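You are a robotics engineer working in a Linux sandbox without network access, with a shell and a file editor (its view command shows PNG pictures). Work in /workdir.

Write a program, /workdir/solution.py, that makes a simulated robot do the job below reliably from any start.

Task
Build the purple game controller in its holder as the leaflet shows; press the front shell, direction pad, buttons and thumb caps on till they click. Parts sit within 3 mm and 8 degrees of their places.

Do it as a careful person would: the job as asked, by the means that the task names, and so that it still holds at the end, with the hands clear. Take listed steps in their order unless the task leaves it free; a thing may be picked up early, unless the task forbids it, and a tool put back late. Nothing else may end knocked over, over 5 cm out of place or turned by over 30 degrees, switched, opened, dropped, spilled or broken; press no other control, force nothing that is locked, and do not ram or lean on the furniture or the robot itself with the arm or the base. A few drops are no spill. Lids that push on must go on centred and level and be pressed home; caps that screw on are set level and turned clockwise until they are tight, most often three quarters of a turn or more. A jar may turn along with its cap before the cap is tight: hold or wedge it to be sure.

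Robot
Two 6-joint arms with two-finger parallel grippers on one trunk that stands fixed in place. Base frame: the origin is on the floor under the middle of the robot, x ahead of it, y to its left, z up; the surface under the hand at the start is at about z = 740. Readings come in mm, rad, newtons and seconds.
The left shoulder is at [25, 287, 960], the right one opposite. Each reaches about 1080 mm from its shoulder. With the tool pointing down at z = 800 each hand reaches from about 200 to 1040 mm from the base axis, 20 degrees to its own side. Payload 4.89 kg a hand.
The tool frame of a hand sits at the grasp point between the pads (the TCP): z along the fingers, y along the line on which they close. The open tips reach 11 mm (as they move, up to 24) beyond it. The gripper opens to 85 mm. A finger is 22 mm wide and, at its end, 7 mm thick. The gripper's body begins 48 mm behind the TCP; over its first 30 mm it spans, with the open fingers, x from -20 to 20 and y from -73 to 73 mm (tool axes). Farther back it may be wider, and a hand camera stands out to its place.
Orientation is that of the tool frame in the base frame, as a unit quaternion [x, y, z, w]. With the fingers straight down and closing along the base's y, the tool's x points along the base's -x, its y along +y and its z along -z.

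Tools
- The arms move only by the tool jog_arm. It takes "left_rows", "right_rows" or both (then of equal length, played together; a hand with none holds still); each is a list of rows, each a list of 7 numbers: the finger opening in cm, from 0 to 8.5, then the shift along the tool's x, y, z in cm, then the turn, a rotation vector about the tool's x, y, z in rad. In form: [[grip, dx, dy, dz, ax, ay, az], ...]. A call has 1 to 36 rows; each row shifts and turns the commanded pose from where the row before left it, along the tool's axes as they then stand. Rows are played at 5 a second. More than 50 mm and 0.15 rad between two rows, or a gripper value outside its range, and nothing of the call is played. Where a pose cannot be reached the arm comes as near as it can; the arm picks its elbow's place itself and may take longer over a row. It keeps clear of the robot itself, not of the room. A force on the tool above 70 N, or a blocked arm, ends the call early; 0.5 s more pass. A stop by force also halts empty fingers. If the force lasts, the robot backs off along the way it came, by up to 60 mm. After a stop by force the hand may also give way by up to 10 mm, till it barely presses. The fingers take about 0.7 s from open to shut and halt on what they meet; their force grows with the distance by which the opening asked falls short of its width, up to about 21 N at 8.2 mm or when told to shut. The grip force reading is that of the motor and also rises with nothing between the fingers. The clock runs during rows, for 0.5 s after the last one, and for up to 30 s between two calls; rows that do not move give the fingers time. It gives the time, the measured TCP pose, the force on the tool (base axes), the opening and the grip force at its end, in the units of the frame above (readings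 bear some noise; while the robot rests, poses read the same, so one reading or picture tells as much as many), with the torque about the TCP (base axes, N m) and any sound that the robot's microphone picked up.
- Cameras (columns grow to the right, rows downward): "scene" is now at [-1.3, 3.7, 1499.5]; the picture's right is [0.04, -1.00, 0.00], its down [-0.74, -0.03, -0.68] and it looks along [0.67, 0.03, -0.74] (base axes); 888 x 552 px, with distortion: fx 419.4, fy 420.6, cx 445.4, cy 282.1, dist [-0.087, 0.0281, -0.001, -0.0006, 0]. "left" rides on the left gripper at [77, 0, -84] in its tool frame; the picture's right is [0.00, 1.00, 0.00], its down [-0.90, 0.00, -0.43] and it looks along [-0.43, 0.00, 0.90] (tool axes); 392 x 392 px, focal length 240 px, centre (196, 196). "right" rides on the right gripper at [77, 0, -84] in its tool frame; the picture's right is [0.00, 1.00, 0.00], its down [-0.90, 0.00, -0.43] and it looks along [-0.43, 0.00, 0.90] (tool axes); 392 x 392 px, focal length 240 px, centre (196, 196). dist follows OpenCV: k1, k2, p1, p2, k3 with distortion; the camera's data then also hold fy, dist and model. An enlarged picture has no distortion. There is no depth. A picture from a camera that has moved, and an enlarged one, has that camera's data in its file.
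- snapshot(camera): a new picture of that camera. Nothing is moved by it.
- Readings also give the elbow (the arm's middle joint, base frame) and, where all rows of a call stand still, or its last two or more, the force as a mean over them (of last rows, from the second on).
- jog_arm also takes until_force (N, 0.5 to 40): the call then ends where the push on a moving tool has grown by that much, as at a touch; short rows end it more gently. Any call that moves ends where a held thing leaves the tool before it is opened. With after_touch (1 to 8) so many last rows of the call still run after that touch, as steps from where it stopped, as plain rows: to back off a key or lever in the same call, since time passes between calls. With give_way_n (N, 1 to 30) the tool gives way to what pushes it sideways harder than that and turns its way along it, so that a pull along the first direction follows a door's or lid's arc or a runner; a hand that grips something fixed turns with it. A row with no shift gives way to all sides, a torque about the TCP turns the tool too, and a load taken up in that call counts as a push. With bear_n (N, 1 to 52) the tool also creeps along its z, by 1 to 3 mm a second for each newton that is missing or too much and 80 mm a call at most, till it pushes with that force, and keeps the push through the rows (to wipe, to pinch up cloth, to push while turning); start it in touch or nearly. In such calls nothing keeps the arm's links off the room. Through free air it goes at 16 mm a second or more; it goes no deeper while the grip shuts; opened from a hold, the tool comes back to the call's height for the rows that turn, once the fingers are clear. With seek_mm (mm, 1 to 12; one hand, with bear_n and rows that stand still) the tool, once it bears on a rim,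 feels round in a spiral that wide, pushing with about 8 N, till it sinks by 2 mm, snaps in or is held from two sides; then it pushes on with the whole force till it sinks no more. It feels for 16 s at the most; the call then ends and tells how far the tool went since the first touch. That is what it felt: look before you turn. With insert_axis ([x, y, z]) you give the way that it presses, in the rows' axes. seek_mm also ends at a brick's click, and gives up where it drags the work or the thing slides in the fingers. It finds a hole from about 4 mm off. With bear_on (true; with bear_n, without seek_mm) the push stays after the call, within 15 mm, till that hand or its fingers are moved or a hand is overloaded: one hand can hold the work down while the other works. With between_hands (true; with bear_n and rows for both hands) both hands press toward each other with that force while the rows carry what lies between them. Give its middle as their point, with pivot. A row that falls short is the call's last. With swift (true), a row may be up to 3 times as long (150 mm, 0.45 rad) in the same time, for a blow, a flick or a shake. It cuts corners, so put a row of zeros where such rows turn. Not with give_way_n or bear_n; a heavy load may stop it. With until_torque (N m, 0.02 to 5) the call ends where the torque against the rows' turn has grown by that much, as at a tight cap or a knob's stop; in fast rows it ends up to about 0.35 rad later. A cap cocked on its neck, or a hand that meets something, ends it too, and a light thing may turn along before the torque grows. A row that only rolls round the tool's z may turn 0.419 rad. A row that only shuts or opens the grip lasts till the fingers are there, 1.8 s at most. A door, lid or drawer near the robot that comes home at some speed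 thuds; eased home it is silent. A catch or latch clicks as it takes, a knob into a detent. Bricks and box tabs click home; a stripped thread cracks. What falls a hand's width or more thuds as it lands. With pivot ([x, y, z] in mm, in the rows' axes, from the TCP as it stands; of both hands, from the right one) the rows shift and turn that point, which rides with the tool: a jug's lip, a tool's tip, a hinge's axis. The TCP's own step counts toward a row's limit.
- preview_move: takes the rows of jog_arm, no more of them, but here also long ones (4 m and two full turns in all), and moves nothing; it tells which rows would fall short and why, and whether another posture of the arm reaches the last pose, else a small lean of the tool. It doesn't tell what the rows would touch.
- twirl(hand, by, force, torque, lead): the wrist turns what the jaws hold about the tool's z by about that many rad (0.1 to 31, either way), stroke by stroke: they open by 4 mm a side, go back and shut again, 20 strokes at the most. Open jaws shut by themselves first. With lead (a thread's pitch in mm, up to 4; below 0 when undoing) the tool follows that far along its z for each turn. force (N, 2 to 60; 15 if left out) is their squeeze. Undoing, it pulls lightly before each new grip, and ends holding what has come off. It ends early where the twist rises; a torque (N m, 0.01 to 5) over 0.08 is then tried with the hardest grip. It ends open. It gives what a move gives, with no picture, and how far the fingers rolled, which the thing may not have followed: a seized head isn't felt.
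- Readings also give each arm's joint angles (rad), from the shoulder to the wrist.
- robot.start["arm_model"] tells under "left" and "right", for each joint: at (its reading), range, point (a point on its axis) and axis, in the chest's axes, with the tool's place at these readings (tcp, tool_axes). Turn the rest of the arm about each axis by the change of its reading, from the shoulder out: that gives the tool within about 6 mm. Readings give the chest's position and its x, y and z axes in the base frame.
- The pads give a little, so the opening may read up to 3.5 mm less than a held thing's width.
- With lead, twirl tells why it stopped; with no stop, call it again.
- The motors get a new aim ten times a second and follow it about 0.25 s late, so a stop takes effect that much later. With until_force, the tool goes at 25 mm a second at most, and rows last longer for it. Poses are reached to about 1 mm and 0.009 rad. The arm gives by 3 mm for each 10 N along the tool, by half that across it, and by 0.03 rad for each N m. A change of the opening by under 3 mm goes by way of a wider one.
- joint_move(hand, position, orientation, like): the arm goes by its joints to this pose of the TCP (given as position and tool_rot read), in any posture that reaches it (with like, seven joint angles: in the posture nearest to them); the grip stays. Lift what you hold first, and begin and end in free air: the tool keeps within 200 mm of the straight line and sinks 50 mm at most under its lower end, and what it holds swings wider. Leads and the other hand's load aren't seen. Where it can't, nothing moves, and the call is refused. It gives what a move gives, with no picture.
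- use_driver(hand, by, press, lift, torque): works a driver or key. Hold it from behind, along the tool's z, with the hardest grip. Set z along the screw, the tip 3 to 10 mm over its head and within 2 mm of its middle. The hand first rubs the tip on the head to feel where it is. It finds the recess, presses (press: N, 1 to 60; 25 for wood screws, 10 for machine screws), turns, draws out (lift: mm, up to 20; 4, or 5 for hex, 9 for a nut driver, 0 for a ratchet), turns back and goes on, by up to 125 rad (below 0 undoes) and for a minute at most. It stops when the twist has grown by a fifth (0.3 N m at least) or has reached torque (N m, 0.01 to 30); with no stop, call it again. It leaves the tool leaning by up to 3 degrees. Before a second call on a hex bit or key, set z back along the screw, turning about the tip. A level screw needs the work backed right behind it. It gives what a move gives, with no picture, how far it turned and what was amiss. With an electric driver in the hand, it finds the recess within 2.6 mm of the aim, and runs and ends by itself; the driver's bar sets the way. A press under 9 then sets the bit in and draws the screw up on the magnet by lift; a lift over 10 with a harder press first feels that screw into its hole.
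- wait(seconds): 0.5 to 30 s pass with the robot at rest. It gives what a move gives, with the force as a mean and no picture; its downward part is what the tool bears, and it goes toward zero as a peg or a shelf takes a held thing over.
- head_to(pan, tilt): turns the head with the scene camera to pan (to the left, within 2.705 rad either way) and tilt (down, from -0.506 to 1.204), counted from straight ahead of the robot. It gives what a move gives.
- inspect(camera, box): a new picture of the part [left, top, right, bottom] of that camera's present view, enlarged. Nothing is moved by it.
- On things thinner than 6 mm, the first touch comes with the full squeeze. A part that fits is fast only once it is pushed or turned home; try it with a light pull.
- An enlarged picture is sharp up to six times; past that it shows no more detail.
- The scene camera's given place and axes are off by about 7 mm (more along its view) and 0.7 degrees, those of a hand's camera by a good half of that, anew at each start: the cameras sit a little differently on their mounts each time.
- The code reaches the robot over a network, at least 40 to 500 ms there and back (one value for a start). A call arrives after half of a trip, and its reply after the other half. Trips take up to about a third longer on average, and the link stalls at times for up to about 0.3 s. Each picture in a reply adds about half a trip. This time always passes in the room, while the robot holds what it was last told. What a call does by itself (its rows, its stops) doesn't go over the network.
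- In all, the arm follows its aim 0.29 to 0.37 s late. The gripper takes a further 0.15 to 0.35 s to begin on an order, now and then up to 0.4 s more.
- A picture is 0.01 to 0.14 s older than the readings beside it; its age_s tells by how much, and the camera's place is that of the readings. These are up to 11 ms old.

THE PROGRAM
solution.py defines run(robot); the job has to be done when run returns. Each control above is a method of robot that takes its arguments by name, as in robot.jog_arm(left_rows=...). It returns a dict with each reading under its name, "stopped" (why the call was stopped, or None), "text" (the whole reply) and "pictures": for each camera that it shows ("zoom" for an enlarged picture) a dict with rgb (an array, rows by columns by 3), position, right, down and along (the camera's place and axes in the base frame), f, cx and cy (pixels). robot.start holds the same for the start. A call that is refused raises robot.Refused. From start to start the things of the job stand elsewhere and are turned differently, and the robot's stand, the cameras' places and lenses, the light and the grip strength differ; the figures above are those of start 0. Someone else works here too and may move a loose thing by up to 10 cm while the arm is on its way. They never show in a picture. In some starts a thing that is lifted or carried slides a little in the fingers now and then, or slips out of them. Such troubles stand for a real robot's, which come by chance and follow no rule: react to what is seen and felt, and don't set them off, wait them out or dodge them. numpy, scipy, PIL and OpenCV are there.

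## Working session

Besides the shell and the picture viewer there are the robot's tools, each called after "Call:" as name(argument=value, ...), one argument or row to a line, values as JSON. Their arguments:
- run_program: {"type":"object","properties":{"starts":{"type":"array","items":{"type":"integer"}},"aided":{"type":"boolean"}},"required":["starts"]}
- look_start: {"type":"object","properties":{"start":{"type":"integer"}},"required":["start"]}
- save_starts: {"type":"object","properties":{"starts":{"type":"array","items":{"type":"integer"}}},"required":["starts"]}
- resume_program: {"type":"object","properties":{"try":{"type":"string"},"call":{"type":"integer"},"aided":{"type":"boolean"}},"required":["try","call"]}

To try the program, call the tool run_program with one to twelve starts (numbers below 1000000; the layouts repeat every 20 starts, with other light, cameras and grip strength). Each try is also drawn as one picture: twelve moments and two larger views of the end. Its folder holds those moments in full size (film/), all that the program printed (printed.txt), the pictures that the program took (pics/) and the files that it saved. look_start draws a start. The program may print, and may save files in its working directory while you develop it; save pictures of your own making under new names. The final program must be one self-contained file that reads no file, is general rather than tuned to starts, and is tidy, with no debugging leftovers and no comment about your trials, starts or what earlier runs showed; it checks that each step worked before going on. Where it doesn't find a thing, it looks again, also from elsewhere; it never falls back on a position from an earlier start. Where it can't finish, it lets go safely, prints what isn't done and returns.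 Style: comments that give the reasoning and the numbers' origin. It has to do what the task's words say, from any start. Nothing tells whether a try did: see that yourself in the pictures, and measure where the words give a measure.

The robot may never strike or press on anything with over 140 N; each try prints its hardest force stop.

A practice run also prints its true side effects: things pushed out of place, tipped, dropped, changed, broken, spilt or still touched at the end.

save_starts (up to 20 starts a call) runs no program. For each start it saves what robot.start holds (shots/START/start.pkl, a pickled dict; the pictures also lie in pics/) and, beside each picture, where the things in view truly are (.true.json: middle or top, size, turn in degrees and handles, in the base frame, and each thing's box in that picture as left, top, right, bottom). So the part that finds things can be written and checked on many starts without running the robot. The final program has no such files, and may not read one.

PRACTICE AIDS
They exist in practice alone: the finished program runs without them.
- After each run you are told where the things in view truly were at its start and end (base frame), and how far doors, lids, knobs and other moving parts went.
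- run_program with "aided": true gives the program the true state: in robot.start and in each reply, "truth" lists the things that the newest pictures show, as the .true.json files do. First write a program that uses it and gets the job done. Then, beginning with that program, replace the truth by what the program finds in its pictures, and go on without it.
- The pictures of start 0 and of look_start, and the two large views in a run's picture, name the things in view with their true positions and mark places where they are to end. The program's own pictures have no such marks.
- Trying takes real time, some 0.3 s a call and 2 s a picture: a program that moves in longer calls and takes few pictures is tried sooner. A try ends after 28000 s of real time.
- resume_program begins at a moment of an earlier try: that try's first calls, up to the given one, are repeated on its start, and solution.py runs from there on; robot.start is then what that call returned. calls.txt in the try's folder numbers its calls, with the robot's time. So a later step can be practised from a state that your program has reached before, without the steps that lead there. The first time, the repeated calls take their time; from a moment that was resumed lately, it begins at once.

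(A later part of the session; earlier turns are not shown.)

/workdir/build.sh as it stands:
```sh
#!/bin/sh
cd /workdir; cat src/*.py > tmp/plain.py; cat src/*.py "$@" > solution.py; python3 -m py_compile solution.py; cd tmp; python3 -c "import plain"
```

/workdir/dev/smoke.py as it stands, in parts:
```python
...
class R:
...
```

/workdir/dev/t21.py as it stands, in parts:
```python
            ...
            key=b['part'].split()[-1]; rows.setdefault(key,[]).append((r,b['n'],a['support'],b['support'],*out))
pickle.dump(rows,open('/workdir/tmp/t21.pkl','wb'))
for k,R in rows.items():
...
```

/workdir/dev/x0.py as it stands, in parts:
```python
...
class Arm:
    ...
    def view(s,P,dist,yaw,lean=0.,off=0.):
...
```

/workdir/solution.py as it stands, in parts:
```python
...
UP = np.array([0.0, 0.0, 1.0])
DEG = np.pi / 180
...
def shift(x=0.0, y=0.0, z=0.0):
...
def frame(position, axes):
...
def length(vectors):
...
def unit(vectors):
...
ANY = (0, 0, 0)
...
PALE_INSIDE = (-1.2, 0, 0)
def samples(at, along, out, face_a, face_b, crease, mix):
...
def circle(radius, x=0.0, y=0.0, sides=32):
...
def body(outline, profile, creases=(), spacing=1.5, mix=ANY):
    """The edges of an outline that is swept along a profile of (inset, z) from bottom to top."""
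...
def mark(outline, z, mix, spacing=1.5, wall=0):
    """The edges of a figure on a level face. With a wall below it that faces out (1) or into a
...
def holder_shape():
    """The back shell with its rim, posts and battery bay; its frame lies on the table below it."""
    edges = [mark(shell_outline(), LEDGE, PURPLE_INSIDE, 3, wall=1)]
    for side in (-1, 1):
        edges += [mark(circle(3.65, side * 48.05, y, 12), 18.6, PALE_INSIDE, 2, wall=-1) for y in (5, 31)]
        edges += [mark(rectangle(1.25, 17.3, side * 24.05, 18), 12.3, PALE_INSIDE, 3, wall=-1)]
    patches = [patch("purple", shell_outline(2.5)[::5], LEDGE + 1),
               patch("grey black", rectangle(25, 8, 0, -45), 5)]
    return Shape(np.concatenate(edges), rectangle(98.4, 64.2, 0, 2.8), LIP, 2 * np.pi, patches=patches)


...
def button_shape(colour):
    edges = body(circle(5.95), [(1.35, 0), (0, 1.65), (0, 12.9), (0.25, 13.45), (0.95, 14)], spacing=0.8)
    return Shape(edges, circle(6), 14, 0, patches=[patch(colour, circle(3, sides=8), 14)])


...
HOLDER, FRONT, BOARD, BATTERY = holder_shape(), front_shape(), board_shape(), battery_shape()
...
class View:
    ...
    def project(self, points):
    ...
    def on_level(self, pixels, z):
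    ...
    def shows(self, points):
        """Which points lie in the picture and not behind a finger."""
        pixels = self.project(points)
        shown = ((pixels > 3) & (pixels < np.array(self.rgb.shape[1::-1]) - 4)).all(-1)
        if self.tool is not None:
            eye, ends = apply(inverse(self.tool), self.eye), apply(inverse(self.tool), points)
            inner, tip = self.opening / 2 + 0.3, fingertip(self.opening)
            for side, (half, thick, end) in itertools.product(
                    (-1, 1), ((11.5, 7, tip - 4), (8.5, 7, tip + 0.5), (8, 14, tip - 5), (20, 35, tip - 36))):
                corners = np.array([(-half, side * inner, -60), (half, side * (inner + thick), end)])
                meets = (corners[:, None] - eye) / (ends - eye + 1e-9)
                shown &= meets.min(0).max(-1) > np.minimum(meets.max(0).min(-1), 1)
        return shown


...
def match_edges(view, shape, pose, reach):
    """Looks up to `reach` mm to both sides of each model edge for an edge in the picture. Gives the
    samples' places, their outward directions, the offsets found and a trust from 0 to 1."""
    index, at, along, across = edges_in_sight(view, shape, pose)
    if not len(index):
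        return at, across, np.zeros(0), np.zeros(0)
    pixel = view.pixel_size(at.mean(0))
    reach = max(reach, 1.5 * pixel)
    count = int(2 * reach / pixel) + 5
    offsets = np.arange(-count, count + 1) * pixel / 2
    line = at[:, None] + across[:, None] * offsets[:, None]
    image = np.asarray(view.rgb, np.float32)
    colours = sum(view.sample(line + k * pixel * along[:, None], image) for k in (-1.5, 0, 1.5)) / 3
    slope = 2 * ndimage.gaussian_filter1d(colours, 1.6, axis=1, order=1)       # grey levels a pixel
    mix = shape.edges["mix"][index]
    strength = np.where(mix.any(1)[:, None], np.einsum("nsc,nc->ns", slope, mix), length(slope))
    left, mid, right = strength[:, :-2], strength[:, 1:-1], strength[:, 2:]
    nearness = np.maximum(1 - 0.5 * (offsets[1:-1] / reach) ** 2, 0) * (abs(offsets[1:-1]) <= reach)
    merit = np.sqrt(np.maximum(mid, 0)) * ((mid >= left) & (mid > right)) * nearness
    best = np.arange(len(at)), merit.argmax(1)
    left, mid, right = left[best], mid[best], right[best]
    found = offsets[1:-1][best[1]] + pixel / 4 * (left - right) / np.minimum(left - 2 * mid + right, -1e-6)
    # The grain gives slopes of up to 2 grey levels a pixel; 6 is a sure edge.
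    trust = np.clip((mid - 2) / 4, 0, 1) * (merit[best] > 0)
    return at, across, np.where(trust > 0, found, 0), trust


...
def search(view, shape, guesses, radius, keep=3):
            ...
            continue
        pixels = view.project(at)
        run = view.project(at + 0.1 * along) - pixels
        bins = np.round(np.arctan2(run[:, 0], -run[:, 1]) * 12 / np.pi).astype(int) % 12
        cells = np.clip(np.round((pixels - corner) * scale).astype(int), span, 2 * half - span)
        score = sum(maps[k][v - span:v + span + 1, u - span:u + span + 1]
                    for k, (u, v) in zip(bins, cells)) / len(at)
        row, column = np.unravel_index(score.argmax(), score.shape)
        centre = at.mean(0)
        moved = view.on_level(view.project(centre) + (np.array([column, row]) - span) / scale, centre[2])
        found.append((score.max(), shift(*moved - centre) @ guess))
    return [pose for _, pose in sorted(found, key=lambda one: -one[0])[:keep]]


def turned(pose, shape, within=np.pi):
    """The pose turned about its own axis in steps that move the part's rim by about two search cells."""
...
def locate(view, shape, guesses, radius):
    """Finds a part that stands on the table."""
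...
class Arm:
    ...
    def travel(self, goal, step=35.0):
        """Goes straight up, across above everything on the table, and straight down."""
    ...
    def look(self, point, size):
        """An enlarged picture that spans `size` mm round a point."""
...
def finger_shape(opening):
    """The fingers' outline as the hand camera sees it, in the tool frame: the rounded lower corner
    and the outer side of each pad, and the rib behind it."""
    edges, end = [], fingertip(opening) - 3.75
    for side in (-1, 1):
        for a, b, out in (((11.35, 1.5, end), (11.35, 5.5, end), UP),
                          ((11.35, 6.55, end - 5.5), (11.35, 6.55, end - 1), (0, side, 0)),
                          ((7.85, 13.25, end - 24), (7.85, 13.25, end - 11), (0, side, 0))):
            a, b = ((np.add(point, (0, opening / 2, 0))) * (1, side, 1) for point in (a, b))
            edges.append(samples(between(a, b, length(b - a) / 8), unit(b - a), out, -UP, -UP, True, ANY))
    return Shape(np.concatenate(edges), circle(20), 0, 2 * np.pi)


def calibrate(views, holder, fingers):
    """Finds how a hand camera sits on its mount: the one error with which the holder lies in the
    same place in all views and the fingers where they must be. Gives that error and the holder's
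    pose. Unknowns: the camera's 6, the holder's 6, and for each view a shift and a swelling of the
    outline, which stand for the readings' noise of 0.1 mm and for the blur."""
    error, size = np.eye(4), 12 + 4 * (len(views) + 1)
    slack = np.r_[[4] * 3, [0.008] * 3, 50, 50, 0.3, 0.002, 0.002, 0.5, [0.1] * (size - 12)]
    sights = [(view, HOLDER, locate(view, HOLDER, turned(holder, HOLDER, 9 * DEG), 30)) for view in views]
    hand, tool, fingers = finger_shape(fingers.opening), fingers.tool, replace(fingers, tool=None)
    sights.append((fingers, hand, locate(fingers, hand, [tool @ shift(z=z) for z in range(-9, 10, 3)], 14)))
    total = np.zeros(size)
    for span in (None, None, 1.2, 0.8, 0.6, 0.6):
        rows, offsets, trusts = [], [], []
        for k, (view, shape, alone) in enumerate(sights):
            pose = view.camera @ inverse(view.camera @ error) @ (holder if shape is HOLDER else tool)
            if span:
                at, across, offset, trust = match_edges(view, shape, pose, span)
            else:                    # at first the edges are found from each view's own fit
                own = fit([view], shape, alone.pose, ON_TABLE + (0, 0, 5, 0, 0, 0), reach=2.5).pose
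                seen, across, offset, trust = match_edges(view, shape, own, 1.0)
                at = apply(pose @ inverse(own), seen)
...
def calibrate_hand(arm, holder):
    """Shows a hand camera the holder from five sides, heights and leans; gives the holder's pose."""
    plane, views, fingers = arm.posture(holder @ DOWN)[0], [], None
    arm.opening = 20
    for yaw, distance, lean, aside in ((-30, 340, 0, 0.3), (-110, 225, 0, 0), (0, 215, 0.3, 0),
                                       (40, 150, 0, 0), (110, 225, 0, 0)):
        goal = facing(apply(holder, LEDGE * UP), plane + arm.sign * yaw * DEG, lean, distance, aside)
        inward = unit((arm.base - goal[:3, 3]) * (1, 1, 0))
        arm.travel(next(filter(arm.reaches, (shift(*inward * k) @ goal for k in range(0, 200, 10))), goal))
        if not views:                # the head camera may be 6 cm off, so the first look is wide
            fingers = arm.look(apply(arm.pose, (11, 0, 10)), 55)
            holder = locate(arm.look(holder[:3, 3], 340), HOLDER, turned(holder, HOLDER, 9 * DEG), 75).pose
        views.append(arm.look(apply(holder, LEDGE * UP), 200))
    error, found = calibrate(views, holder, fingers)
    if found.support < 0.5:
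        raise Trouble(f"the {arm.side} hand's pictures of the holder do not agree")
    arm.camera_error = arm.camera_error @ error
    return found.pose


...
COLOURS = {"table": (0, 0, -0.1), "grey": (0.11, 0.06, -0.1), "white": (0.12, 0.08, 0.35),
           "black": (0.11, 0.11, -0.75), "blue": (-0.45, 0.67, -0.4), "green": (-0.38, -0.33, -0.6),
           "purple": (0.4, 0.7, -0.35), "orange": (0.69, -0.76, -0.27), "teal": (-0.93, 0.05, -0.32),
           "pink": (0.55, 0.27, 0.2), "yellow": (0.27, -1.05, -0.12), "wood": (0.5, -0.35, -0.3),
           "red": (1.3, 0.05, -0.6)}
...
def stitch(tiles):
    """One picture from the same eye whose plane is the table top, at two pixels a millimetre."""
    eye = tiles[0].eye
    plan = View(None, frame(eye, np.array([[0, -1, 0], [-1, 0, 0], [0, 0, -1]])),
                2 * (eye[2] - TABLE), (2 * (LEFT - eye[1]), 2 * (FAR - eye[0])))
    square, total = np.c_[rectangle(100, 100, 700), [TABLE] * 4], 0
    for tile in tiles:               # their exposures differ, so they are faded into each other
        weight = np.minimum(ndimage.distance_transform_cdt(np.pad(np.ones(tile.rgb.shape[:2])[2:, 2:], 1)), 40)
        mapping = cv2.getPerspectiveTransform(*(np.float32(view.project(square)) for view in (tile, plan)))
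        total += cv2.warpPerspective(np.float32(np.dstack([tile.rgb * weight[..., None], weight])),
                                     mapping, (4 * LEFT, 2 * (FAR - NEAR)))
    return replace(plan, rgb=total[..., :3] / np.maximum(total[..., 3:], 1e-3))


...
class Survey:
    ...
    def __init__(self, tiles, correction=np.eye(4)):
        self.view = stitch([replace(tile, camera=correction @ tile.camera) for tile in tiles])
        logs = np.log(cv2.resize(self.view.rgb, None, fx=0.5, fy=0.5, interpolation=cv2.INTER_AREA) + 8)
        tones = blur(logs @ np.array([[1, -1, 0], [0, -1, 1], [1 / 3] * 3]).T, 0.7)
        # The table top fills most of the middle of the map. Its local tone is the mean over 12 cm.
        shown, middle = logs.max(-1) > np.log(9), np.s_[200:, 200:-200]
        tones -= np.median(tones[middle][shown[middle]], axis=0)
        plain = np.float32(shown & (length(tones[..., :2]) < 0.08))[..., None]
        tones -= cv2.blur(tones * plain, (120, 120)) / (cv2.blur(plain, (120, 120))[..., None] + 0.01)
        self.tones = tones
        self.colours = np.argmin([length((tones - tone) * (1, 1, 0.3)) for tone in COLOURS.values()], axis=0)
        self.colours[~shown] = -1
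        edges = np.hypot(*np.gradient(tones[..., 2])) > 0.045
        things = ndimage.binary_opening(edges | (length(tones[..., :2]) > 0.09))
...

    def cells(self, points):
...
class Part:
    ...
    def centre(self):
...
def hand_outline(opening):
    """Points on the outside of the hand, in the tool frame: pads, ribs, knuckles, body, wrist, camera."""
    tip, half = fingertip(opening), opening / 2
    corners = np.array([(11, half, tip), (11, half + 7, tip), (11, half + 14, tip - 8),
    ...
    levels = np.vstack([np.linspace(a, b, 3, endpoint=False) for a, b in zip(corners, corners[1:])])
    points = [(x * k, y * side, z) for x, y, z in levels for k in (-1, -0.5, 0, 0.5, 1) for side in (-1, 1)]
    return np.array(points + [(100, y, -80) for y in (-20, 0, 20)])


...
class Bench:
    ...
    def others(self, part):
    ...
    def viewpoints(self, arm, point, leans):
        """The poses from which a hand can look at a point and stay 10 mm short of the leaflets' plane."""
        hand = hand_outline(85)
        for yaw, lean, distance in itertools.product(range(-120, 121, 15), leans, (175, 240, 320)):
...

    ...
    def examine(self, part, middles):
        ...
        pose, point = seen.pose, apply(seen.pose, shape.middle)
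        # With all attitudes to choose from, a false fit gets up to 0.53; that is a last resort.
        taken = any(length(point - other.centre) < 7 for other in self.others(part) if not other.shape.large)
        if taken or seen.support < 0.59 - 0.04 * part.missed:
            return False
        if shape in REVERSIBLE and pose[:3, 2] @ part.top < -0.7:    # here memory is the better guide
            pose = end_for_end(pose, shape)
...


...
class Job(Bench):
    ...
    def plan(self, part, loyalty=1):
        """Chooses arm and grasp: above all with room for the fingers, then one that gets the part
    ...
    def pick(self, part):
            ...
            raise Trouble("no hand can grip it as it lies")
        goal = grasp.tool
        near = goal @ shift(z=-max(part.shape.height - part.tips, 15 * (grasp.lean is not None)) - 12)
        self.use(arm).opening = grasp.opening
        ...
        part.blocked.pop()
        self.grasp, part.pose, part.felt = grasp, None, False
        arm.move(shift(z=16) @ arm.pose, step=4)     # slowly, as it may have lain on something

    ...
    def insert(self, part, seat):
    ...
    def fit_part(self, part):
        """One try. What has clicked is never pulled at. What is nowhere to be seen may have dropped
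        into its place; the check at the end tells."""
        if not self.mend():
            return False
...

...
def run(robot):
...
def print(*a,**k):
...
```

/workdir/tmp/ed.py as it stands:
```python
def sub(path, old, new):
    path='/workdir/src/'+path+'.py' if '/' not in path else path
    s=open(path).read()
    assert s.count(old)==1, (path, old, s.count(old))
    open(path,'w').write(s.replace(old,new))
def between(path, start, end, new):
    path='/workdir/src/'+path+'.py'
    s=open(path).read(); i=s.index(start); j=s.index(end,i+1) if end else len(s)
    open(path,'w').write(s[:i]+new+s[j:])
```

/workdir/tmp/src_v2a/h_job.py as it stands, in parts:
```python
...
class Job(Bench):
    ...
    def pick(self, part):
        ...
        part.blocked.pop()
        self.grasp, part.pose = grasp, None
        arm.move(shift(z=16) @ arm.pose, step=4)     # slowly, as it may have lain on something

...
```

```bash
cd /workdir && cat > tmp/e30.py <<'EOF'
import sys; sys.path.insert(0,'/workdir/tmp')
from ed import *
sub('b_shapes','''    edges = body(circle(5.95), [(1.35, 0), (0, 1.65), (0, 12.9), (0.25, 13.45), (0.95, 14)], spacing=0.8)
''','''    profile = [(1.35, 0), (0, 1.65), (0, 12.9), (0.25, 13.45), (0.95, 14)]
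    edges = body(circle(5.95), profile, spacing=0.8)
''')
sub('b_shapes','''        edges += [mark(circle(3.65, side * 48.05, y, 12), 18.6, PALE_INSIDE, 2, wall=-1) for y in (5, 31)]
''','''        edges += [mark(circle(3.65, side * 48.05, y, 12), 18.6, PALE_INSIDE, 2, wall=-1)
                  for y in (5, 31)]
''')
sub('c_vision','''            for side, (half, thick, end) in itertools.product(
                    (-1, 1), ((11.5, 7, tip - 4), (8.5, 7, tip + 0.5), (8, 14, tip - 5), (20, 35, tip - 36))):
''','''            # Pad, tip, rib and knuckle as boxes: (half width, thickness, how far they reach).
            boxes = (11.5, 7, tip - 4), (8.5, 7, tip + 0.5), (8, 14, tip - 5), (20, 35, tip - 36)
            for side, (half, thick, end) in itertools.product((-1, 1), boxes):
''')
sub('c_vision','''    found = offsets[1:-1][best[1]] + pixel / 4 * (left - right) / np.minimum(left - 2 * mid + right, -1e-6)
''','''    vertex = (left - right) / np.minimum(left - 2 * mid + right, -1e-6) / 2     # of a parabola
    found = offsets[1:-1][best[1]] + vertex * pixel / 2
''')
sub('e_calib','''            edges.append(samples(between(a, b, length(b - a) / 8), unit(b - a), out, -UP, -UP, True, ANY))
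''','''            at = between(a, b, length(b - a) / 8)
            edges.append(samples(at, unit(b - a), out, -UP, -UP, True, ANY))
''')
sub('e_calib','''    sights = [(view, HOLDER, locate(view, HOLDER, turned(holder, HOLDER, 9 * DEG), 30)) for view in views]
    hand, tool, fingers = finger_shape(fingers.opening), fingers.tool, replace(fingers, tool=None)
    sights.append((fingers, hand, locate(fingers, hand, [tool @ shift(z=z) for z in range(-9, 10, 3)], 14)))
''','''    hand, tool, fingers = finger_shape(fingers.opening), fingers.tool, replace(fingers, tool=None)
    turns, depths = turned(holder, HOLDER, 9 * DEG), [tool @ shift(z=z) for z in range(-9, 10, 3)]
    sights = [(view, HOLDER, locate(view, HOLDER, turns, 30)) for view in views]
    sights.append((fingers, hand, locate(fingers, hand, depths, 14)))
''')
sub('e_calib','''        arm.travel(next(filter(arm.reaches, (shift(*inward * k) @ goal for k in range(0, 200, 10))), goal))
''','''        nearer = (shift(*inward * k) @ goal for k in range(0, 200, 10))
        arm.travel(next(filter(arm.reaches, nearer), goal))
''')
sub('e_calib','''            holder = locate(arm.look(holder[:3, 3], 340), HOLDER, turned(holder, HOLDER, 9 * DEG), 75).pose
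''','''            wide = arm.look(holder[:3, 3], 340)
            holder = locate(wide, HOLDER, turned(holder, HOLDER, 9 * DEG), 75).pose
''')
sub('f_survey','''        weight = np.minimum(ndimage.distance_transform_cdt(np.pad(np.ones(tile.rgb.shape[:2])[2:, 2:], 1)), 40)
        mapping = cv2.getPerspectiveTransform(*(np.float32(view.project(square)) for view in (tile, plan)))
''','''        inside = np.pad(np.ones(tile.rgb.shape[:2])[2:, 2:], 1)
        weight = np.minimum(ndimage.distance_transform_cdt(inside), 40)
        mapping = cv2.getPerspectiveTransform(*np.float32([tile.project(square), plan.project(square)]))
''')
sub('f_survey','''        self.colours = np.argmin([length((tones - tone) * (1, 1, 0.3)) for tone in COLOURS.values()], axis=0)
        self.colours[~shown] = -1
''','''        # Shade changes the brightness far more than the hue, so the brightness counts less.
        distances = [length((tones - tone) * (1, 1, 0.3)) for tone in COLOURS.values()]
        self.colours = np.where(shown, np.argmin(distances, axis=0), -1)
''')
sub('g_parts','''    """Points on the outside of the hand, in the tool frame: pads, ribs, knuckles, body, wrist, camera."""
''','''    """Points round pads, ribs, knuckles, body, wrist and camera of the hand, in the tool frame."""
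''')
sub('g_parts','''    points = [(x * k, y * side, z) for x, y, z in levels for k in (-1, -0.5, 0, 0.5, 1) for side in (-1, 1)]
''','''    points = [(x * k, y * side, z)
              for x, y, z in levels for k in np.linspace(-1, 1, 5) for side in (-1, 1)]
''')
sub('h_bench','''        # With all attitudes to choose from, a false fit gets up to 0.53; that is a last resort.
        taken = any(length(point - other.centre) < 7 for other in self.others(part) if not other.shape.large)
''','''        taken = any(length(point - other.centre) < 7
                    for other in self.others(part) if not other.shape.large)
        # With all attitudes to choose from, a false fit gets up to 0.53; that is a last resort.
''')
sub('h_bench','''        """The poses from which a hand can look at a point and stay 10 mm short of the leaflets' plane."""
''','''        """The poses from which a hand can look at a point and stay 10 mm short of the leaflets."""
''')
sub('i_job','''        goal = grasp.tool
        near =''','''        goal, part.felt = grasp.tool, False
        near =''')
sub('i_job','''        self.grasp, part.pose, part.felt = grasp, None, False
''','''        self.grasp, part.pose = grasp, None
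''')
sub('i_job','''        """One try. What has clicked is never pulled at. What is nowhere to be seen may have dropped
        into its place; the check at the end tells."""
''','''        """One go at a part; tells whether it is now fitted. What has clicked is never pulled at.
        What is nowhere to be seen may have dropped into its place, so that is checked all the same."""
''')
EOF
python3 tmp/e30.py && ./build.sh && awk 'length>104{print FILENAME":"FNR": "length": "$0}' src/*.py; cd dev && timeout 500 python3 smoke.py 024_start78 | tail -5
cat > /workdir/tmp/unused.py <<'EOF'
import ast,re,collections
s=open('/workdir/solution.py').read(); t=ast.parse(s)
defs=set()
for n in ast.walk(t):
    if isinstance(n,(ast.FunctionDef,ast.ClassDef)): defs.add(n.name)
    if isinstance(n,ast.alias): defs.add((n.asname or n.name).split('.')[0])
    if isinstance(n,ast.Name) and isinstance(n.ctx,ast.Store): defs.add(n.id)
    if isinstance(n,ast.Attribute) and isinstance(n.ctx,ast.Store): defs.add(n.attr)
    if isinstance(n,ast.arg): defs.add(n.arg)
used=set()
for n in ast.walk(t):
    if isinstance(n,ast.Name) and isinstance(n.ctx,ast.Load): used.add(n.id)
    if isinstance(n,ast.Attribute) and isinstance(n.ctx,ast.Load): used.add(n.attr)
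print('unused:',sorted(defs-used))
for f in ast.walk(t):
    if isinstance(f,ast.FunctionDef):
        st={n.id for n in ast.walk(f) if isinstance(n,ast.Name) and isinstance(n.ctx,ast.Store)}|{a.arg for a in f.args.args}
        ld={n.id for n in ast.walk(f) if isinstance(n,ast.Name) and isinstance(n.ctx,ast.Load)}
        if st-ld-{'_','self'}: print(f.name,st-ld-{'_','self'})
import builtins
print('undefined:',sorted({n.id for n in ast.walk(t) if isinstance(n,ast.Name)}-defs-set(dir(builtins))-{'trouble','refusal','reason'}))
EOF
python3 /workdir/tmp/unused.py; grep -n -i "start\b\|trial\|\brun\b\|earlier\|debug" /workdir/solution.py | cut -c1-150
```

```text
src/c_vision.py:183: 105:         moved = view.on_level(view.project(centre) + (np.array([column, row]) - span) / scale, centre[2])
src/c_vision.py:189: 105:     """The pose turned about its own axis in steps that move the part's rim by about two search cells."""
src/f_survey.py:92: 105:             rows, columns = self.cells(apply(pose, np.c_[shape.outline, np.full(len(shape.outline), z)]))
src/f_survey.py:117: 105:         mask, size = self.coloured(shape.patches[0][0]) & self.top & allowed, min(0.6 * shape.radius, 30)
src/h_bench.py:67: 105:         points = np.array([apply(tool, hand_outline(opening)) for tool, opening in zip(tools, openings)])
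  left thumb cap left 0 views 51 17 | blocked: 30 None 18.6 0.3
  right thumb cap left 0 views 51 17 | blocked: 30 None 18.6 0.3
-5 None 28 [ 0.   0.  31.5] [-22.61]
40 0.0 26.021529547664898 [-6.5   0.   32.12] [-1.]
40 0.0 26.021529547664898 [-6.5   0.   32.12] [-1.]
unused: ['_', '__call__']
undefined: []
171:    run = np.r_[0, np.cumsum(length(np.diff(points, axis=0)))]
172:    spline, steps = CubicSpline(run / run[-1], points, bc_type="periodic"), np.arange(200) / 200
489:        run = view.project(at + 0.1 * along) - pixels
490:        bins = np.round(np.arctan2(run[:, 0], -run[:, 1]) * 12 / np.pi).astype(int) % 12
599:        self.robot, self.readings = robot, dict(robot.start)
618:        start = link.robot.start
621:        self.base = np.add(start["arm_model"][side]["point"][0], start["chest position"])
623:        self.offset = (self.pose @ MOUNT)[:3, 3] - start["pictures"][side]["position"]
655:    def way(self, start, goal, step):
658:        for pose in (start, goal):
662:        travel, yaw, lean = goal[:3, 3] - start[:3, 3], yaws[1] - yaws[0], leans[1] - leans[0]
664:        return [shift(*start[:3, 3] + t * travel) @ turn(z=yaws[0] + t * yaw)
1175:        parts the earlier counts as missing, so that a fallen one is sought before work goes on."""
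1685:def run(robot):
```

```bash
cd /workdir && cat > tmp/e31.py <<'EOF'
import sys; sys.path.insert(0,'/workdir/tmp')
from ed import *
sub('b_shapes','''    run = np.r_[0, np.cumsum(length(np.diff(points, axis=0)))]
    spline, steps = CubicSpline(run / run[-1], points''','''    arc = np.r_[0, np.cumsum(length(np.diff(points, axis=0)))]
    spline, steps = CubicSpline(arc / arc[-1], points''')
sub('c_vision','''        run = view.project(at + 0.1 * along) - pixels
        bins = np.round(np.arctan2(run[:, 0], -run[:, 1]) * 12 / np.pi).astype(int) % 12''','''        tangents = view.project(at + 0.1 * along) - pixels
        bins = np.round(np.arctan2(tangents[:, 0], -tangents[:, 1]) * 12 / np.pi).astype(int) % 12''')
sub('c_vision','''        centre = at.mean(0)
        moved = view.on_level(view.project(centre) + (np.array([column, row]) - span) / scale, centre[2])
''','''        centre, slide = at.mean(0), (np.array([column, row]) - span) / scale
        moved = view.on_level(view.project(centre) + slide, centre[2])
''')
sub('c_vision','''    """The pose turned about its own axis in steps that move the part's rim by about two search cells."""''','''    """The pose turned about its own axis, in steps that move the rim by about two search cells."""''')
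EOF
python3 tmp/e31.py && ./build.sh && python3 tmp/unused.py && md5sum solution.py && cp -r src tmp/src_v3; df -h /workdir | tail -1
```

```text
unused: ['_', '__call__', 'run']
undefined: []
b8e64d353032e31a7ecb7c6323370eb4  solution.py
/dev/vda        252G  6.7G   75G   9% /
```

Call:
run_program(
  starts=[200,201,202,203,204,205,206,207,208,209],
)

```text
start 200: the program ran to its end; ended at 507 s after 348 calls; force stops 0; side effects: none; picture: runs/029_start200/film.png
truly, at the start (base frame, mm): rumble motor middle [762.0, 184.0, 752.0], turned 173.0 degrees; rumble motor middle [906.0, 193.0, 752.0], turned 151.0 degrees; battery pack middle [573.0, 214.0, 744.0], turned -30.0 degrees; stick board middle [628.0, -240.0, 750.0], turned -166.0 degrees; purple front shell middle [827.0, -258.0, 748.0], turned -94.0 degrees; white thumb cap middle [731.0, 95.0, 749.0], turned -82.0 degrees; white thumb cap middle [817.0, 103.0, 749.0], turned -64.0 degrees; direction pad middle [635.0, 57.0, 747.0], turned 98.0 degrees; orange face button middle [699.0, 133.0, 747.0], turned -79.0 degrees; teal face button middle [708.0, -166.0, 747.0], turned -102.0 degrees; pink face button middle [631.0, -36.0, 747.0], turned -49.0 degrees; yellow face button middle [631.0, -90.0, 747.0], turned -89.0 degrees; white face button middle [674.0, 1.0, 747.0], turned 160.0 degrees; dust washer middle [731.0, 305.0, 761.0], turned -90.0 degrees; board rest middle [719.0, -250.0, 747.0], turned -90.0 degrees; shaft cover middle [795.0, 305.0, 764.0], turned -90.0 degrees
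truly, at the end (base frame, mm): rumble motor middle [767.0, -114.0, 762.0], turned -91.0 degrees; rumble motor middle [767.0, 15.0, 762.0], turned -88.0 degrees; battery pack middle [814.0, -49.0, 752.0], turned -90.0 degrees; stick board middle [814.0, -49.0, 769.0], turned -90.0 degrees; purple front shell middle [796.0, -49.0, 771.0], turned -90.0 degrees; white thumb cap middle [803.0, -72.0, 782.0], turned -81.0 degrees; white thumb cap middle [803.0, -26.0, 782.0], turned -65.0 degrees; direction pad middle [820.0, 0.0, 776.0], turned 90.0 degrees; orange face button middle [833.0, -98.0, 776.0], turned -75.0 degrees; teal face button middle [820.0, -111.0, 776.0], turned -114.0 degrees; pink face button middle [808.0, -98.0, 776.0], turned -45.0 degrees; yellow face button middle [820.0, -86.0, 776.0], turned -88.0 degrees; white face button middle [826.0, -49.0, 776.0], turned 165.0 degrees
finding the holder: done
left motor: done
right motor: done
battery: done
board: done
front shell: done
direction pad: done
white button: done
yellow button: done
pink button: done
teal button: done
orange button: done
left thumb cap: done
right thumb cap: done
making sure that nothing has come off: done
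taking the hands away: done

start 201: the program ran to its end; ended at 501 s after 343 calls; force stops 0; side effects: none; picture: runs/029_start201/film.png
truly, at the start (base frame, mm): rumble motor middle [784.0, 183.0, 752.0], turned 102.0 degrees; rumble motor middle [498.0, 208.0, 752.0], turned -131.0 degrees; battery pack middle [481.0, 315.0, 744.0], turned -171.0 degrees; stick board middle [447.0, 76.0, 750.0], turned -150.0 degrees; purple front shell middle [728.0, -128.0, 748.0], turned -66.0 degrees; white thumb cap middle [724.0, 256.0, 749.0], turned -95.0 degrees; white thumb cap middle [501.0, 264.0, 749.0], turned -54.0 degrees; direction pad middle [571.0, 235.0, 747.0], turned 118.0 degrees; orange face button middle [455.0, 172.0, 747.0], turned -62.0 degrees; teal face button middle [512.0, -1.0, 747.0], turned -14.0 degrees; pink face button middle [515.0, 149.0, 747.0], turned -110.0 degrees; yellow face button middle [555.0, 54.0, 747.0], turned -87.0 degrees; white face button middle [556.0, 147.0, 747.0], turned -72.0 degrees; dust washer middle [581.0, 455.0, 761.0], turned -90.0 degrees; shaft cover middle [645.0, 455.0, 764.0], turned -90.0 degrees; peg stand middle [645.0, 455.0, 751.0], turned -90.0 degrees
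truly, at the end (base frame, mm): rumble motor middle [616.0, 165.0, 762.0], turned -85.0 degrees; rumble motor middle [617.0, 35.0, 762.0], turned -86.0 degrees; battery pack middle [664.0, 101.0, 752.0], turned -90.0 degrees; stick board middle [664.0, 100.0, 769.0], turned -90.0 degrees; purple front shell middle [646.0, 100.0, 771.0], turned -90.0 degrees; white thumb cap middle [652.0, 77.0, 782.0], turned -98.0 degrees; white thumb cap middle [652.0, 123.0, 782.0], turned -52.0 degrees; direction pad middle [670.0, 149.0, 776.0], turned -180.0 degrees; teal face button middle [670.0, 39.0, 776.0], turned -88.0 degrees; pink face button middle [658.0, 51.0, 776.0], turned 169.0 degrees; yellow face button middle [670.0, 64.0, 776.0], turned -143.0 degrees; white face button middle [676.0, 100.0, 776.0], turned -76.0 degrees; dust washer middle [581.0, 455.0, 761.0], turned -90.0 degrees; shaft cover middle [645.0, 455.0, 764.0], turned -90.0 degrees; peg stand middle [645.0, 455.0, 751.0], turned -90.0 degrees; arcade stick case middle [645.0, 640.0, 783.0], turned -90.0 degrees
finding the holder: done
left motor: done
right motor: done
battery: done
board: done
front shell: done
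direction pad: done
white button: done
yellow button: done
pink button: done
teal button: done
orange button: done
left thumb cap: done
right thumb cap: done
making sure that nothing has come off: done
taking the hands away: done

start 202: the program ran to its end; ended at 543 s after 348 calls; force stops 0; side effects: none; picture: runs/029_start202/film.png
truly, at the start (base frame, mm): rumble motor middle [808.0, 54.0, 752.0], turned -105.0 degrees; rumble motor middle [818.0, 122.0, 752.0], turned 60.0 degrees; battery pack middle [564.0, 322.0, 744.0], turned 76.0 degrees; stick board middle [508.0, 145.0, 750.0], turned -110.0 degrees; purple front shell middle [750.0, -175.0, 748.0], turned 107.0 degrees; white thumb cap middle [762.0, 181.0, 749.0], turned -85.0 degrees; white thumb cap middle [732.0, 221.0, 749.0], turned -90.0 degrees; direction pad middle [588.0, 168.0, 747.0], turned -98.0 degrees; orange face button middle [576.0, 248.0, 747.0], turned -29.0 degrees; teal face button middle [593.0, -68.0, 747.0], turned -56.0 degrees; pink face button middle [637.0, 176.0, 747.0], turned -82.0 degrees; yellow face button middle [574.0, -33.0, 747.0], turned -173.0 degrees; white face button middle [557.0, 41.0, 747.0], turned -76.0 degrees; dust washer middle [631.0, 405.0, 761.0], turned -90.0 degrees; shaft cover middle [695.0, 405.0, 764.0], turned -90.0 degrees; board rest middle [619.0, -150.0, 747.0], turned -90.0 degrees
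truly, at the end (base frame, mm): rumble motor middle [667.0, -15.0, 762.0], turned -89.0 degrees; battery pack middle [714.0, 50.0, 752.0], turned -90.0 degrees; stick board middle [714.0, 50.0, 769.0], turned -90.0 degrees; purple front shell middle [696.0, 50.0, 771.0], turned -90.0 degrees; white thumb cap middle [703.0, 27.0, 782.0], turned -133.0 degrees; white thumb cap middle [702.0, 73.0, 782.0], turned -90.0 degrees; direction pad middle [720.0, 99.0, 776.0], turned -89.0 degrees; orange face button middle [733.0, 1.0, 776.0], turned -29.0 degrees; teal face button middle [720.0, -11.0, 776.0], turned -112.0 degrees; pink face button middle [708.0, 1.0, 776.0], turned -41.0 degrees; yellow face button middle [720.0, 14.0, 776.0], turned -164.0 degrees; white face button middle [726.0, 50.0, 776.0], turned -75.0 degrees; dust washer middle [631.0, 405.0, 761.0], turned -90.0 degrees; arcade stick case middle [695.0, 590.0, 783.0], turned -90.0 degrees; shaft cover middle [695.0, 405.0, 764.0], turned -90.0 degrees; peg stand middle [695.0, 405.0, 751.0], turned -90.0 degrees
finding the holder: done
left motor: done
right motor: done
battery: done
board: done
front shell: done
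direction pad: done
white button: done
yellow button: done
pink button: done
teal button: done
orange button: done
left thumb cap: done
right thumb cap: done
making sure that nothing has come off: done
taking the hands away: done

start 203: the program ran to its end; ended at 618 s after 354 calls; force stops 0; side effects: none; picture: runs/029_start203/film.png
truly, at the start (base frame, mm): rumble motor middle [468.0, 101.0, 752.0], turned 130.0 degrees; rumble motor middle [396.0, 201.0, 752.0], turned 81.0 degrees; battery pack middle [775.0, 3.0, 744.0], turned -67.0 degrees; stick board middle [553.0, -132.0, 758.0], turned 15.0 degrees; purple front shell middle [746.0, -188.0, 748.0], turned -86.0 degrees; white thumb cap middle [721.0, 186.0, 749.0], turned -67.0 degrees; white thumb cap middle [674.0, 205.0, 749.0], turned -68.0 degrees; direction pad middle [548.0, 184.0, 747.0], turned -97.0 degrees; orange face button middle [531.0, 264.0, 747.0], turned -57.0 degrees; teal face button middle [499.0, 52.0, 747.0], turned -68.0 degrees; pink face button middle [599.0, 188.0, 747.0], turned -66.0 degrees; yellow face button middle [488.0, 3.0, 747.0], turned 63.0 degrees; white face button middle [638.0, 185.0, 747.0], turned -62.0 degrees; shaft cover middle [645.0, 405.0, 764.0], turned -90.0 degrees; ball top middle [709.0, 405.0, 764.0], turned -90.0 degrees; dust washer middle [581.0, 405.0, 761.0], turned -90.0 degrees
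truly, at the end (base frame, mm): stick board middle [664.0, 49.0, 769.0], turned -90.0 degrees; purple front shell middle [646.0, 49.0, 771.0], turned -90.0 degrees; white thumb cap middle [652.0, 26.0, 782.0], turned -69.0 degrees; white thumb cap middle [653.0, 72.0, 782.0], turned -71.0 degrees; direction pad middle [670.0, 98.0, 776.0], turned -90.0 degrees; orange face button middle [682.0, 0.0, 776.0], turned -55.0 degrees; teal face button middle [669.0, -12.0, 776.0], turned -77.0 degrees; pink face button middle [657.0, 0.0, 776.0], turned -72.0 degrees; yellow face button middle [669.0, 13.0, 776.0], turned 64.0 degrees; white face button middle [676.0, 49.0, 776.0], turned -64.0 degrees; dust washer middle [581.0, 405.0, 761.0], turned -90.0 degrees; arcade stick case middle [645.0, 590.0, 783.0], turned -90.0 degrees; shaft cover middle [645.0, 405.0, 764.0], turned -90.0 degrees; peg stand middle [645.0, 405.0, 751.0], turned -90.0 degrees; seam brush middle [605.0, -760.0, 753.0], turned 0.0 degrees; ball top middle [709.0, 405.0, 764.0], turned -90.0 degrees
finding the holder: done
left motor: done
right motor: done
battery: done
board: done
front shell: done
direction pad: done
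white button: done
yellow button: done
pink button: done
teal button: done
orange button: done
left thumb cap: done
right thumb cap: done
making sure that nothing has come off: done
taking the hands away: done

start 204: the program ran to its end; ended at 545 s after 347 calls; force stops 0; side effects: none; picture: runs/029_start204/film.png
truly, at the start (base frame, mm): rumble motor middle [495.0, 162.0, 752.0], turned 35.0 degrees; rumble motor middle [738.0, 108.0, 752.0], turned 129.0 degrees; battery pack middle [813.0, 149.0, 744.0], turned 31.0 degrees; stick board middle [762.0, -77.0, 750.0], turned 114.0 degrees; purple front shell middle [716.0, -258.0, 748.0], turned 12.0 degrees; white thumb cap middle [686.0, 81.0, 749.0], turned -75.0 degrees; white thumb cap middle [635.0, 139.0, 749.0], turned -55.0 degrees; direction pad middle [509.0, 90.0, 747.0], turned -54.0 degrees; orange face button middle [556.0, 197.0, 747.0], turned -54.0 degrees; teal face button middle [571.0, -179.0, 747.0], turned -70.0 degrees; pink face button middle [600.0, 85.0, 747.0], turned 179.0 degrees; yellow face button middle [524.0, -103.0, 747.0], turned -56.0 degrees; white face button middle [524.0, -69.0, 747.0], turned -128.0 degrees; ball top middle [709.0, 305.0, 764.0], turned -90.0 degrees; shaft cover middle [645.0, 305.0, 764.0], turned -90.0 degrees; dust washer middle [581.0, 305.0, 761.0], turned -90.0 degrees
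truly, at the end (base frame, mm): rumble motor middle [618.0, -115.0, 762.0], turned -92.0 degrees; battery pack middle [664.0, -50.0, 752.0], turned -90.0 degrees; stick board middle [664.0, -50.0, 769.0], turned -90.0 degrees; purple front shell middle [647.0, -50.0, 771.0], turned -90.0 degrees; white thumb cap middle [653.0, -73.0, 782.0], turned -15.0 degrees; white thumb cap middle [653.0, -27.0, 782.0], turned -53.0 degrees; direction pad middle [670.0, -1.0, 776.0], turned -90.0 degrees; orange face button middle [683.0, -99.0, 776.0], turned -50.0 degrees; teal face button middle [671.0, -111.0, 776.0], turned -144.0 degrees; pink face button middle [658.0, -99.0, 776.0], turned 178.0 degrees; yellow face button middle [670.0, -86.0, 776.0], turned -53.0 degrees; white face button middle [676.0, -50.0, 776.0], turned 168.0 degrees; arcade stick case middle [645.0, 490.0, 783.0], turned -90.0 degrees; dust washer middle [581.0, 305.0, 761.0], turned -90.0 degrees; shaft cover middle [645.0, 305.0, 764.0], turned -90.0 degrees; board rest middle [569.0, -250.0, 747.0], turned -90.0 degrees
finding the holder: done
left motor: done
right motor: done
battery: done
board: done
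front shell: done
direction pad: done
white button: done
yellow button: done
pink button: done
teal button: done
orange button: done
left thumb cap: done
right thumb cap: done
making sure that nothing has come off: done
taking the hands away: done

start 205: the program ran to its end; ended at 665 s after 386 calls; force stops 0; side effects: none; picture: runs/029_start205/film.png
truly, at the start (base frame, mm): rumble motor middle [696.0, 321.0, 752.0], turned 116.0 degrees; rumble motor middle [833.0, -26.0, 752.0], turned 66.0 degrees; battery pack middle [818.0, 121.0, 744.0], turned -134.0 degrees; stick board middle [551.0, -138.0, 750.0], turned -98.0 degrees; purple front shell middle [768.0, -136.0, 748.0], turned -12.0 degrees; white thumb cap middle [700.0, 197.0, 749.0], turned -71.0 degrees; white thumb cap middle [728.0, 256.0, 749.0], turned -84.0 degrees; direction pad middle [634.0, 184.0, 747.0], turned -95.0 degrees; orange face button middle [560.0, 175.0, 747.0], turned -126.0 degrees; teal face button middle [554.0, 31.0, 747.0], turned -101.0 degrees; pink face button middle [561.0, 114.0, 747.0], turned -71.0 degrees; yellow face button middle [624.0, -64.0, 747.0], turned -106.0 degrees; white face button middle [602.0, 5.0, 747.0], turned -82.0 degrees; dust washer middle [631.0, 405.0, 761.0], turned -90.0 degrees; shaft cover middle [695.0, 405.0, 764.0], turned -90.0 degrees; peg stand middle [695.0, 405.0, 751.0], turned -90.0 degrees
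truly, at the end (base frame, mm): rumble motor middle [667.0, -14.0, 762.0], turned -94.0 degrees; rumble motor middle [667.0, 116.0, 762.0], turned -91.0 degrees; stick board middle [714.0, 51.0, 769.0], turned -91.0 degrees; purple front shell middle [696.0, 51.0, 771.0], turned -91.0 degrees; white thumb cap middle [702.0, 28.0, 782.0], turned -73.0 degrees; white thumb cap middle [703.0, 74.0, 782.0], turned -85.0 degrees; direction pad middle [721.0, 100.0, 776.0], turned 179.0 degrees; orange face button middle [732.0, 2.0, 776.0], turned -45.0 degrees; teal face button middle [719.0, -11.0, 776.0], turned -106.0 degrees; pink face button middle [707.0, 2.0, 776.0], turned -142.0 degrees; yellow face button middle [720.0, 14.0, 776.0], turned -153.0 degrees; white face button middle [726.0, 51.0, 776.0], turned -73.0 degrees; dust washer middle [631.0, 405.0, 761.0], turned -90.0 degrees; arcade stick case middle [695.0, 590.0, 783.0], turned -90.0 degrees; shaft cover middle [695.0, 405.0, 764.0], turned -90.0 degrees; peg stand middle [695.0, 405.0, 751.0], turned -90.0 degrees
finding the holder: done
left motor: done
right motor: done
battery: the fingers stand at 31.6 mm, not at its 44.0 mm
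battery: done
board: done
front shell: done
direction pad: done
white button: done
yellow button: done
pink button: done
teal button: done
orange button: done
left thumb cap: done
right thumb cap: done
making sure that nothing has come off: done
taking the hands away: done

start 206: the program ran to its end; ended at 503 s after 348 calls; force stops 0; side effects: none; picture: runs/029_start206/film.png
truly, at the start (base frame, mm): rumble motor middle [694.0, -102.0, 752.0], turned 150.0 degrees; rumble motor middle [677.0, 319.0, 752.0], turned -89.0 degrees; battery pack middle [484.0, 196.0, 744.0], turned -166.0 degrees; stick board middle [511.0, -63.0, 750.0], turned -45.0 degrees; purple front shell middle [748.0, -189.0, 748.0], turned -2.0 degrees; white thumb cap middle [818.0, 170.0, 749.0], turned -10.0 degrees; white thumb cap middle [751.0, 226.0, 749.0], turned 12.0 degrees; direction pad middle [505.0, 53.0, 747.0], turned -103.0 degrees; orange face button middle [549.0, 205.0, 747.0], turned -20.0 degrees; teal face button middle [624.0, -75.0, 747.0], turned -74.0 degrees; pink face button middle [711.0, 188.0, 747.0], turned -121.0 degrees; yellow face button middle [592.0, -53.0, 747.0], turned -82.0 degrees; white face button middle [596.0, 52.0, 747.0], turned -118.0 degrees; dust washer middle [631.0, 405.0, 761.0], turned -90.0 degrees; shaft cover middle [695.0, 405.0, 764.0], turned -90.0 degrees; peg stand middle [695.0, 405.0, 751.0], turned -90.0 degrees
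truly, at the end (base frame, mm): rumble motor middle [667.0, 114.0, 762.0], turned -90.0 degrees; battery pack middle [715.0, 50.0, 752.0], turned -90.0 degrees; stick board middle [715.0, 49.0, 769.0], turned -90.0 degrees; purple front shell middle [697.0, 50.0, 771.0], turned -90.0 degrees; white thumb cap middle [703.0, 26.0, 782.0], turned -13.0 degrees; white thumb cap middle [703.0, 72.0, 782.0], turned 13.0 degrees; direction pad middle [721.0, 99.0, 776.0], turned -90.0 degrees; orange face button middle [733.0, 1.0, 776.0], turned 76.0 degrees; teal face button middle [721.0, -12.0, 776.0], turned -148.0 degrees; pink face button middle [708.0, 1.0, 776.0], turned -122.0 degrees; yellow face button middle [721.0, 13.0, 776.0], turned -100.0 degrees; white face button middle [727.0, 50.0, 776.0], turned -116.0 degrees; dust washer middle [631.0, 405.0, 761.0], turned -90.0 degrees; arcade stick case middle [695.0, 590.0, 783.0], turned -90.0 degrees; shaft cover middle [695.0, 405.0, 764.0], turned -90.0 degrees; peg stand middle [695.0, 405.0, 751.0], turned -90.0 degrees
finding the holder: done
left motor: done
right motor: done
battery: done
board: done
front shell: done
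direction pad: done
white button: done
yellow button: done
pink button: done
teal button: done
orange button: done
left thumb cap: done
right thumb cap: done
making sure that nothing has come off: done
taking the hands away: done

start 207: the program ran to its end; ended at 567 s after 361 calls; force stops 0; side effects: none; picture: runs/029_start207/film.png
truly, at the start (base frame, mm): rumble motor middle [519.0, 38.0, 752.0], turned 97.0 degrees; rumble motor middle [808.0, -56.0, 752.0], turned 18.0 degrees; battery pack middle [793.0, 45.0, 744.0], turned 129.0 degrees; stick board middle [474.0, -127.0, 759.0], turned 128.0 degrees; purple front shell middle [738.0, -321.0, 748.0], turned -68.0 degrees; white thumb cap middle [726.0, 81.0, 749.0], turned -88.0 degrees; white thumb cap middle [657.0, 33.0, 749.0], turned -107.0 degrees; direction pad middle [600.0, 49.0, 747.0], turned -85.0 degrees; orange face button middle [686.0, 107.0, 747.0], turned -102.0 degrees; teal face button middle [578.0, -74.0, 747.0], turned 175.0 degrees; pink face button middle [584.0, -134.0, 747.0], turned -94.0 degrees; yellow face button middle [500.0, -80.0, 747.0], turned 114.0 degrees; white face button middle [621.0, -9.0, 747.0], turned 98.0 degrees; dust washer middle [631.0, 255.0, 761.0], turned -90.0 degrees; board rest middle [535.0, -185.0, 747.0], turned -76.0 degrees; shaft cover middle [695.0, 255.0, 764.0], turned -90.0 degrees
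truly, at the end (base frame, mm): rumble motor middle [667.0, -165.0, 762.0], turned -90.0 degrees; battery pack middle [714.0, -101.0, 752.0], turned -90.0 degrees; stick board middle [714.0, -100.0, 769.0], turned -90.0 degrees; purple front shell middle [696.0, -100.0, 771.0], turned -90.0 degrees; white thumb cap middle [703.0, -123.0, 782.0], turned -88.0 degrees; white thumb cap middle [703.0, -77.0, 782.0], turned -167.0 degrees; direction pad middle [720.0, -51.0, 776.0], turned -90.0 degrees; orange face button middle [732.0, -149.0, 776.0], turned -105.0 degrees; teal face button middle [720.0, -162.0, 776.0], turned 171.0 degrees; pink face button middle [707.0, -149.0, 776.0], turned -96.0 degrees; yellow face button middle [720.0, -137.0, 776.0], turned 110.0 degrees; white face button middle [726.0, -100.0, 776.0], turned 132.0 degrees; arcade stick case middle [695.0, 440.0, 783.0], turned -90.0 degrees; dust washer middle [631.0, 255.0, 761.0], turned -90.0 degrees; board rest middle [536.0, -185.0, 747.0], turned -76.0 degrees
finding the holder: done
left motor: done
right motor: done
battery: done
board: done
front shell: done
direction pad: done
white button: done
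yellow button: done
pink button: done
teal button: done
orange button: done
left thumb cap: done
right thumb cap: done
making sure that nothing has come off: done
taking the hands away: done

start 208: the program ran to its end; ended at 585 s after 355 calls; force stops 0; side effects: none; picture: runs/029_start208/film.png
truly, at the start (base frame, mm): rumble motor middle [821.0, 75.0, 752.0], turned -21.0 degrees; rumble motor middle [536.0, -129.0, 752.0], turned -30.0 degrees; battery pack middle [826.0, -195.0, 744.0], turned 24.0 degrees; stick board middle [539.0, -232.0, 758.0], turned 66.0 degrees; purple front shell middle [766.0, -337.0, 748.0], turned 82.0 degrees; white thumb cap middle [799.0, -30.0, 749.0], turned -57.0 degrees; white thumb cap middle [681.0, 62.0, 749.0], turned -53.0 degrees; direction pad middle [604.0, 34.0, 747.0], turned -51.0 degrees; orange face button middle [692.0, 106.0, 747.0], turned -124.0 degrees; teal face button middle [642.0, -220.0, 747.0], turned -99.0 degrees; pink face button middle [566.0, -13.0, 747.0], turned -108.0 degrees; white face button middle [720.0, 43.0, 747.0], turned -62.0 degrees; dust washer middle [631.0, 255.0, 761.0], turned -90.0 degrees; board rest middle [553.0, -305.0, 747.0], turned -109.0 degrees; shaft cover middle [695.0, 255.0, 764.0], turned -90.0 degrees; peg stand middle [695.0, 255.0, 751.0], turned -90.0 degrees
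truly, at the end (base frame, mm): rumble motor middle [667.0, -164.0, 762.0], turned -90.0 degrees; rumble motor middle [667.0, -35.0, 762.0], turned -92.0 degrees; battery pack middle [714.0, -100.0, 752.0], turned -90.0 degrees; stick board middle [714.0, -100.0, 769.0], turned -90.0 degrees; purple front shell middle [696.0, -100.0, 771.0], turned -90.0 degrees; white thumb cap middle [702.0, -123.0, 782.0], turned -75.0 degrees; white thumb cap middle [702.0, -77.0, 782.0], turned -51.0 degrees; direction pad middle [720.0, -51.0, 776.0], turned -90.0 degrees; orange face button middle [732.0, -149.0, 776.0], turned -128.0 degrees; teal face button middle [720.0, -161.0, 776.0], turned -170.0 degrees; pink face button middle [707.0, -149.0, 776.0], turned -104.0 degrees; yellow face button middle [720.0, -136.0, 776.0], turned -104.0 degrees; white face button middle [726.0, -100.0, 776.0], turned -34.0 degrees; board rest middle [553.0, -305.0, 747.0], turned -109.0 degrees; arcade stick case middle [695.0, 440.0, 783.0], turned -90.0 degrees; dust washer middle [631.0, 255.0, 761.0], turned -90.0 degrees
finding the holder: done
left motor: done
right motor: done
battery: done
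board: done
front shell: done
direction pad: done
white button: done
yellow button: done
pink button: done
teal button: done
orange button: done
left thumb cap: done
right thumb cap: done
making sure that nothing has come off: done
taking the hands away: done

start 209: the program ran to its end; ended at 655 s after 384 calls; force stops 0; side effects: none; picture: runs/029_start209/film.png
truly, at the start (base frame, mm): rumble motor middle [756.0, 182.0, 752.0], turned -117.0 degrees; rumble motor middle [422.0, 173.0, 752.0], turned 74.0 degrees; battery pack middle [817.0, 264.0, 744.0], turned -130.0 degrees; stick board middle [485.0, -273.0, 750.0], turned 32.0 degrees; purple front shell middle [730.0, -171.0, 748.0], turned -109.0 degrees; white thumb cap middle [688.0, 199.0, 749.0], turned -97.0 degrees; white thumb cap middle [671.0, 262.0, 749.0], turned -75.0 degrees; direction pad middle [532.0, 141.0, 747.0], turned -95.0 degrees; orange face button middle [567.0, 262.0, 747.0], turned -100.0 degrees; teal face button middle [511.0, 42.0, 747.0], turned 59.0 degrees; pink face button middle [512.0, 84.0, 747.0], turned -87.0 degrees; yellow face button middle [501.0, -40.0, 747.0], turned -64.0 degrees; white face button middle [546.0, 47.0, 747.0], turned -85.0 degrees; shaft cover middle [645.0, 405.0, 764.0], turned -90.0 degrees; dust washer middle [581.0, 405.0, 761.0], turned -90.0 degrees; ball top middle [709.0, 405.0, 764.0], turned -90.0 degrees
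truly, at the end (base frame, mm): rumble motor middle [618.0, 116.0, 762.0], turned -92.0 degrees; battery pack middle [665.0, 51.0, 752.0], turned -90.0 degrees; stick board middle [665.0, 50.0, 769.0], turned -90.0 degrees; purple front shell middle [647.0, 50.0, 771.0], turned -90.0 degrees; white thumb cap middle [654.0, 27.0, 782.0], turned -103.0 degrees; white thumb cap middle [654.0, 73.0, 782.0], turned -75.0 degrees; direction pad middle [670.0, 100.0, 776.0], turned -179.0 degrees; orange face button middle [684.0, 2.0, 776.0], turned -106.0 degrees; teal face button middle [671.0, -11.0, 776.0], turned 59.0 degrees; pink face button middle [659.0, 2.0, 776.0], turned -84.0 degrees; yellow face button middle [671.0, 14.0, 776.0], turned -126.0 degrees; white face button middle [677.0, 51.0, 776.0], turned -84.0 degrees; dust washer middle [581.0, 405.0, 761.0], turned -90.0 degrees; arcade stick case middle [645.0, 590.0, 783.0], turned -90.0 degrees; shaft cover middle [645.0, 405.0, 764.0], turned -90.0 degrees; peg stand middle [645.0, 405.0, 751.0], turned -90.0 degrees
finding the holder: done
left motor: done
right motor: done
battery: done
board: done
front shell: done
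direction pad: done
white button: done
yellow button: done
pink button: done
teal button: done
orange button: done
left thumb cap: done
right thumb cap: done
making sure that nothing has come off: done
taking the hands away: done
```

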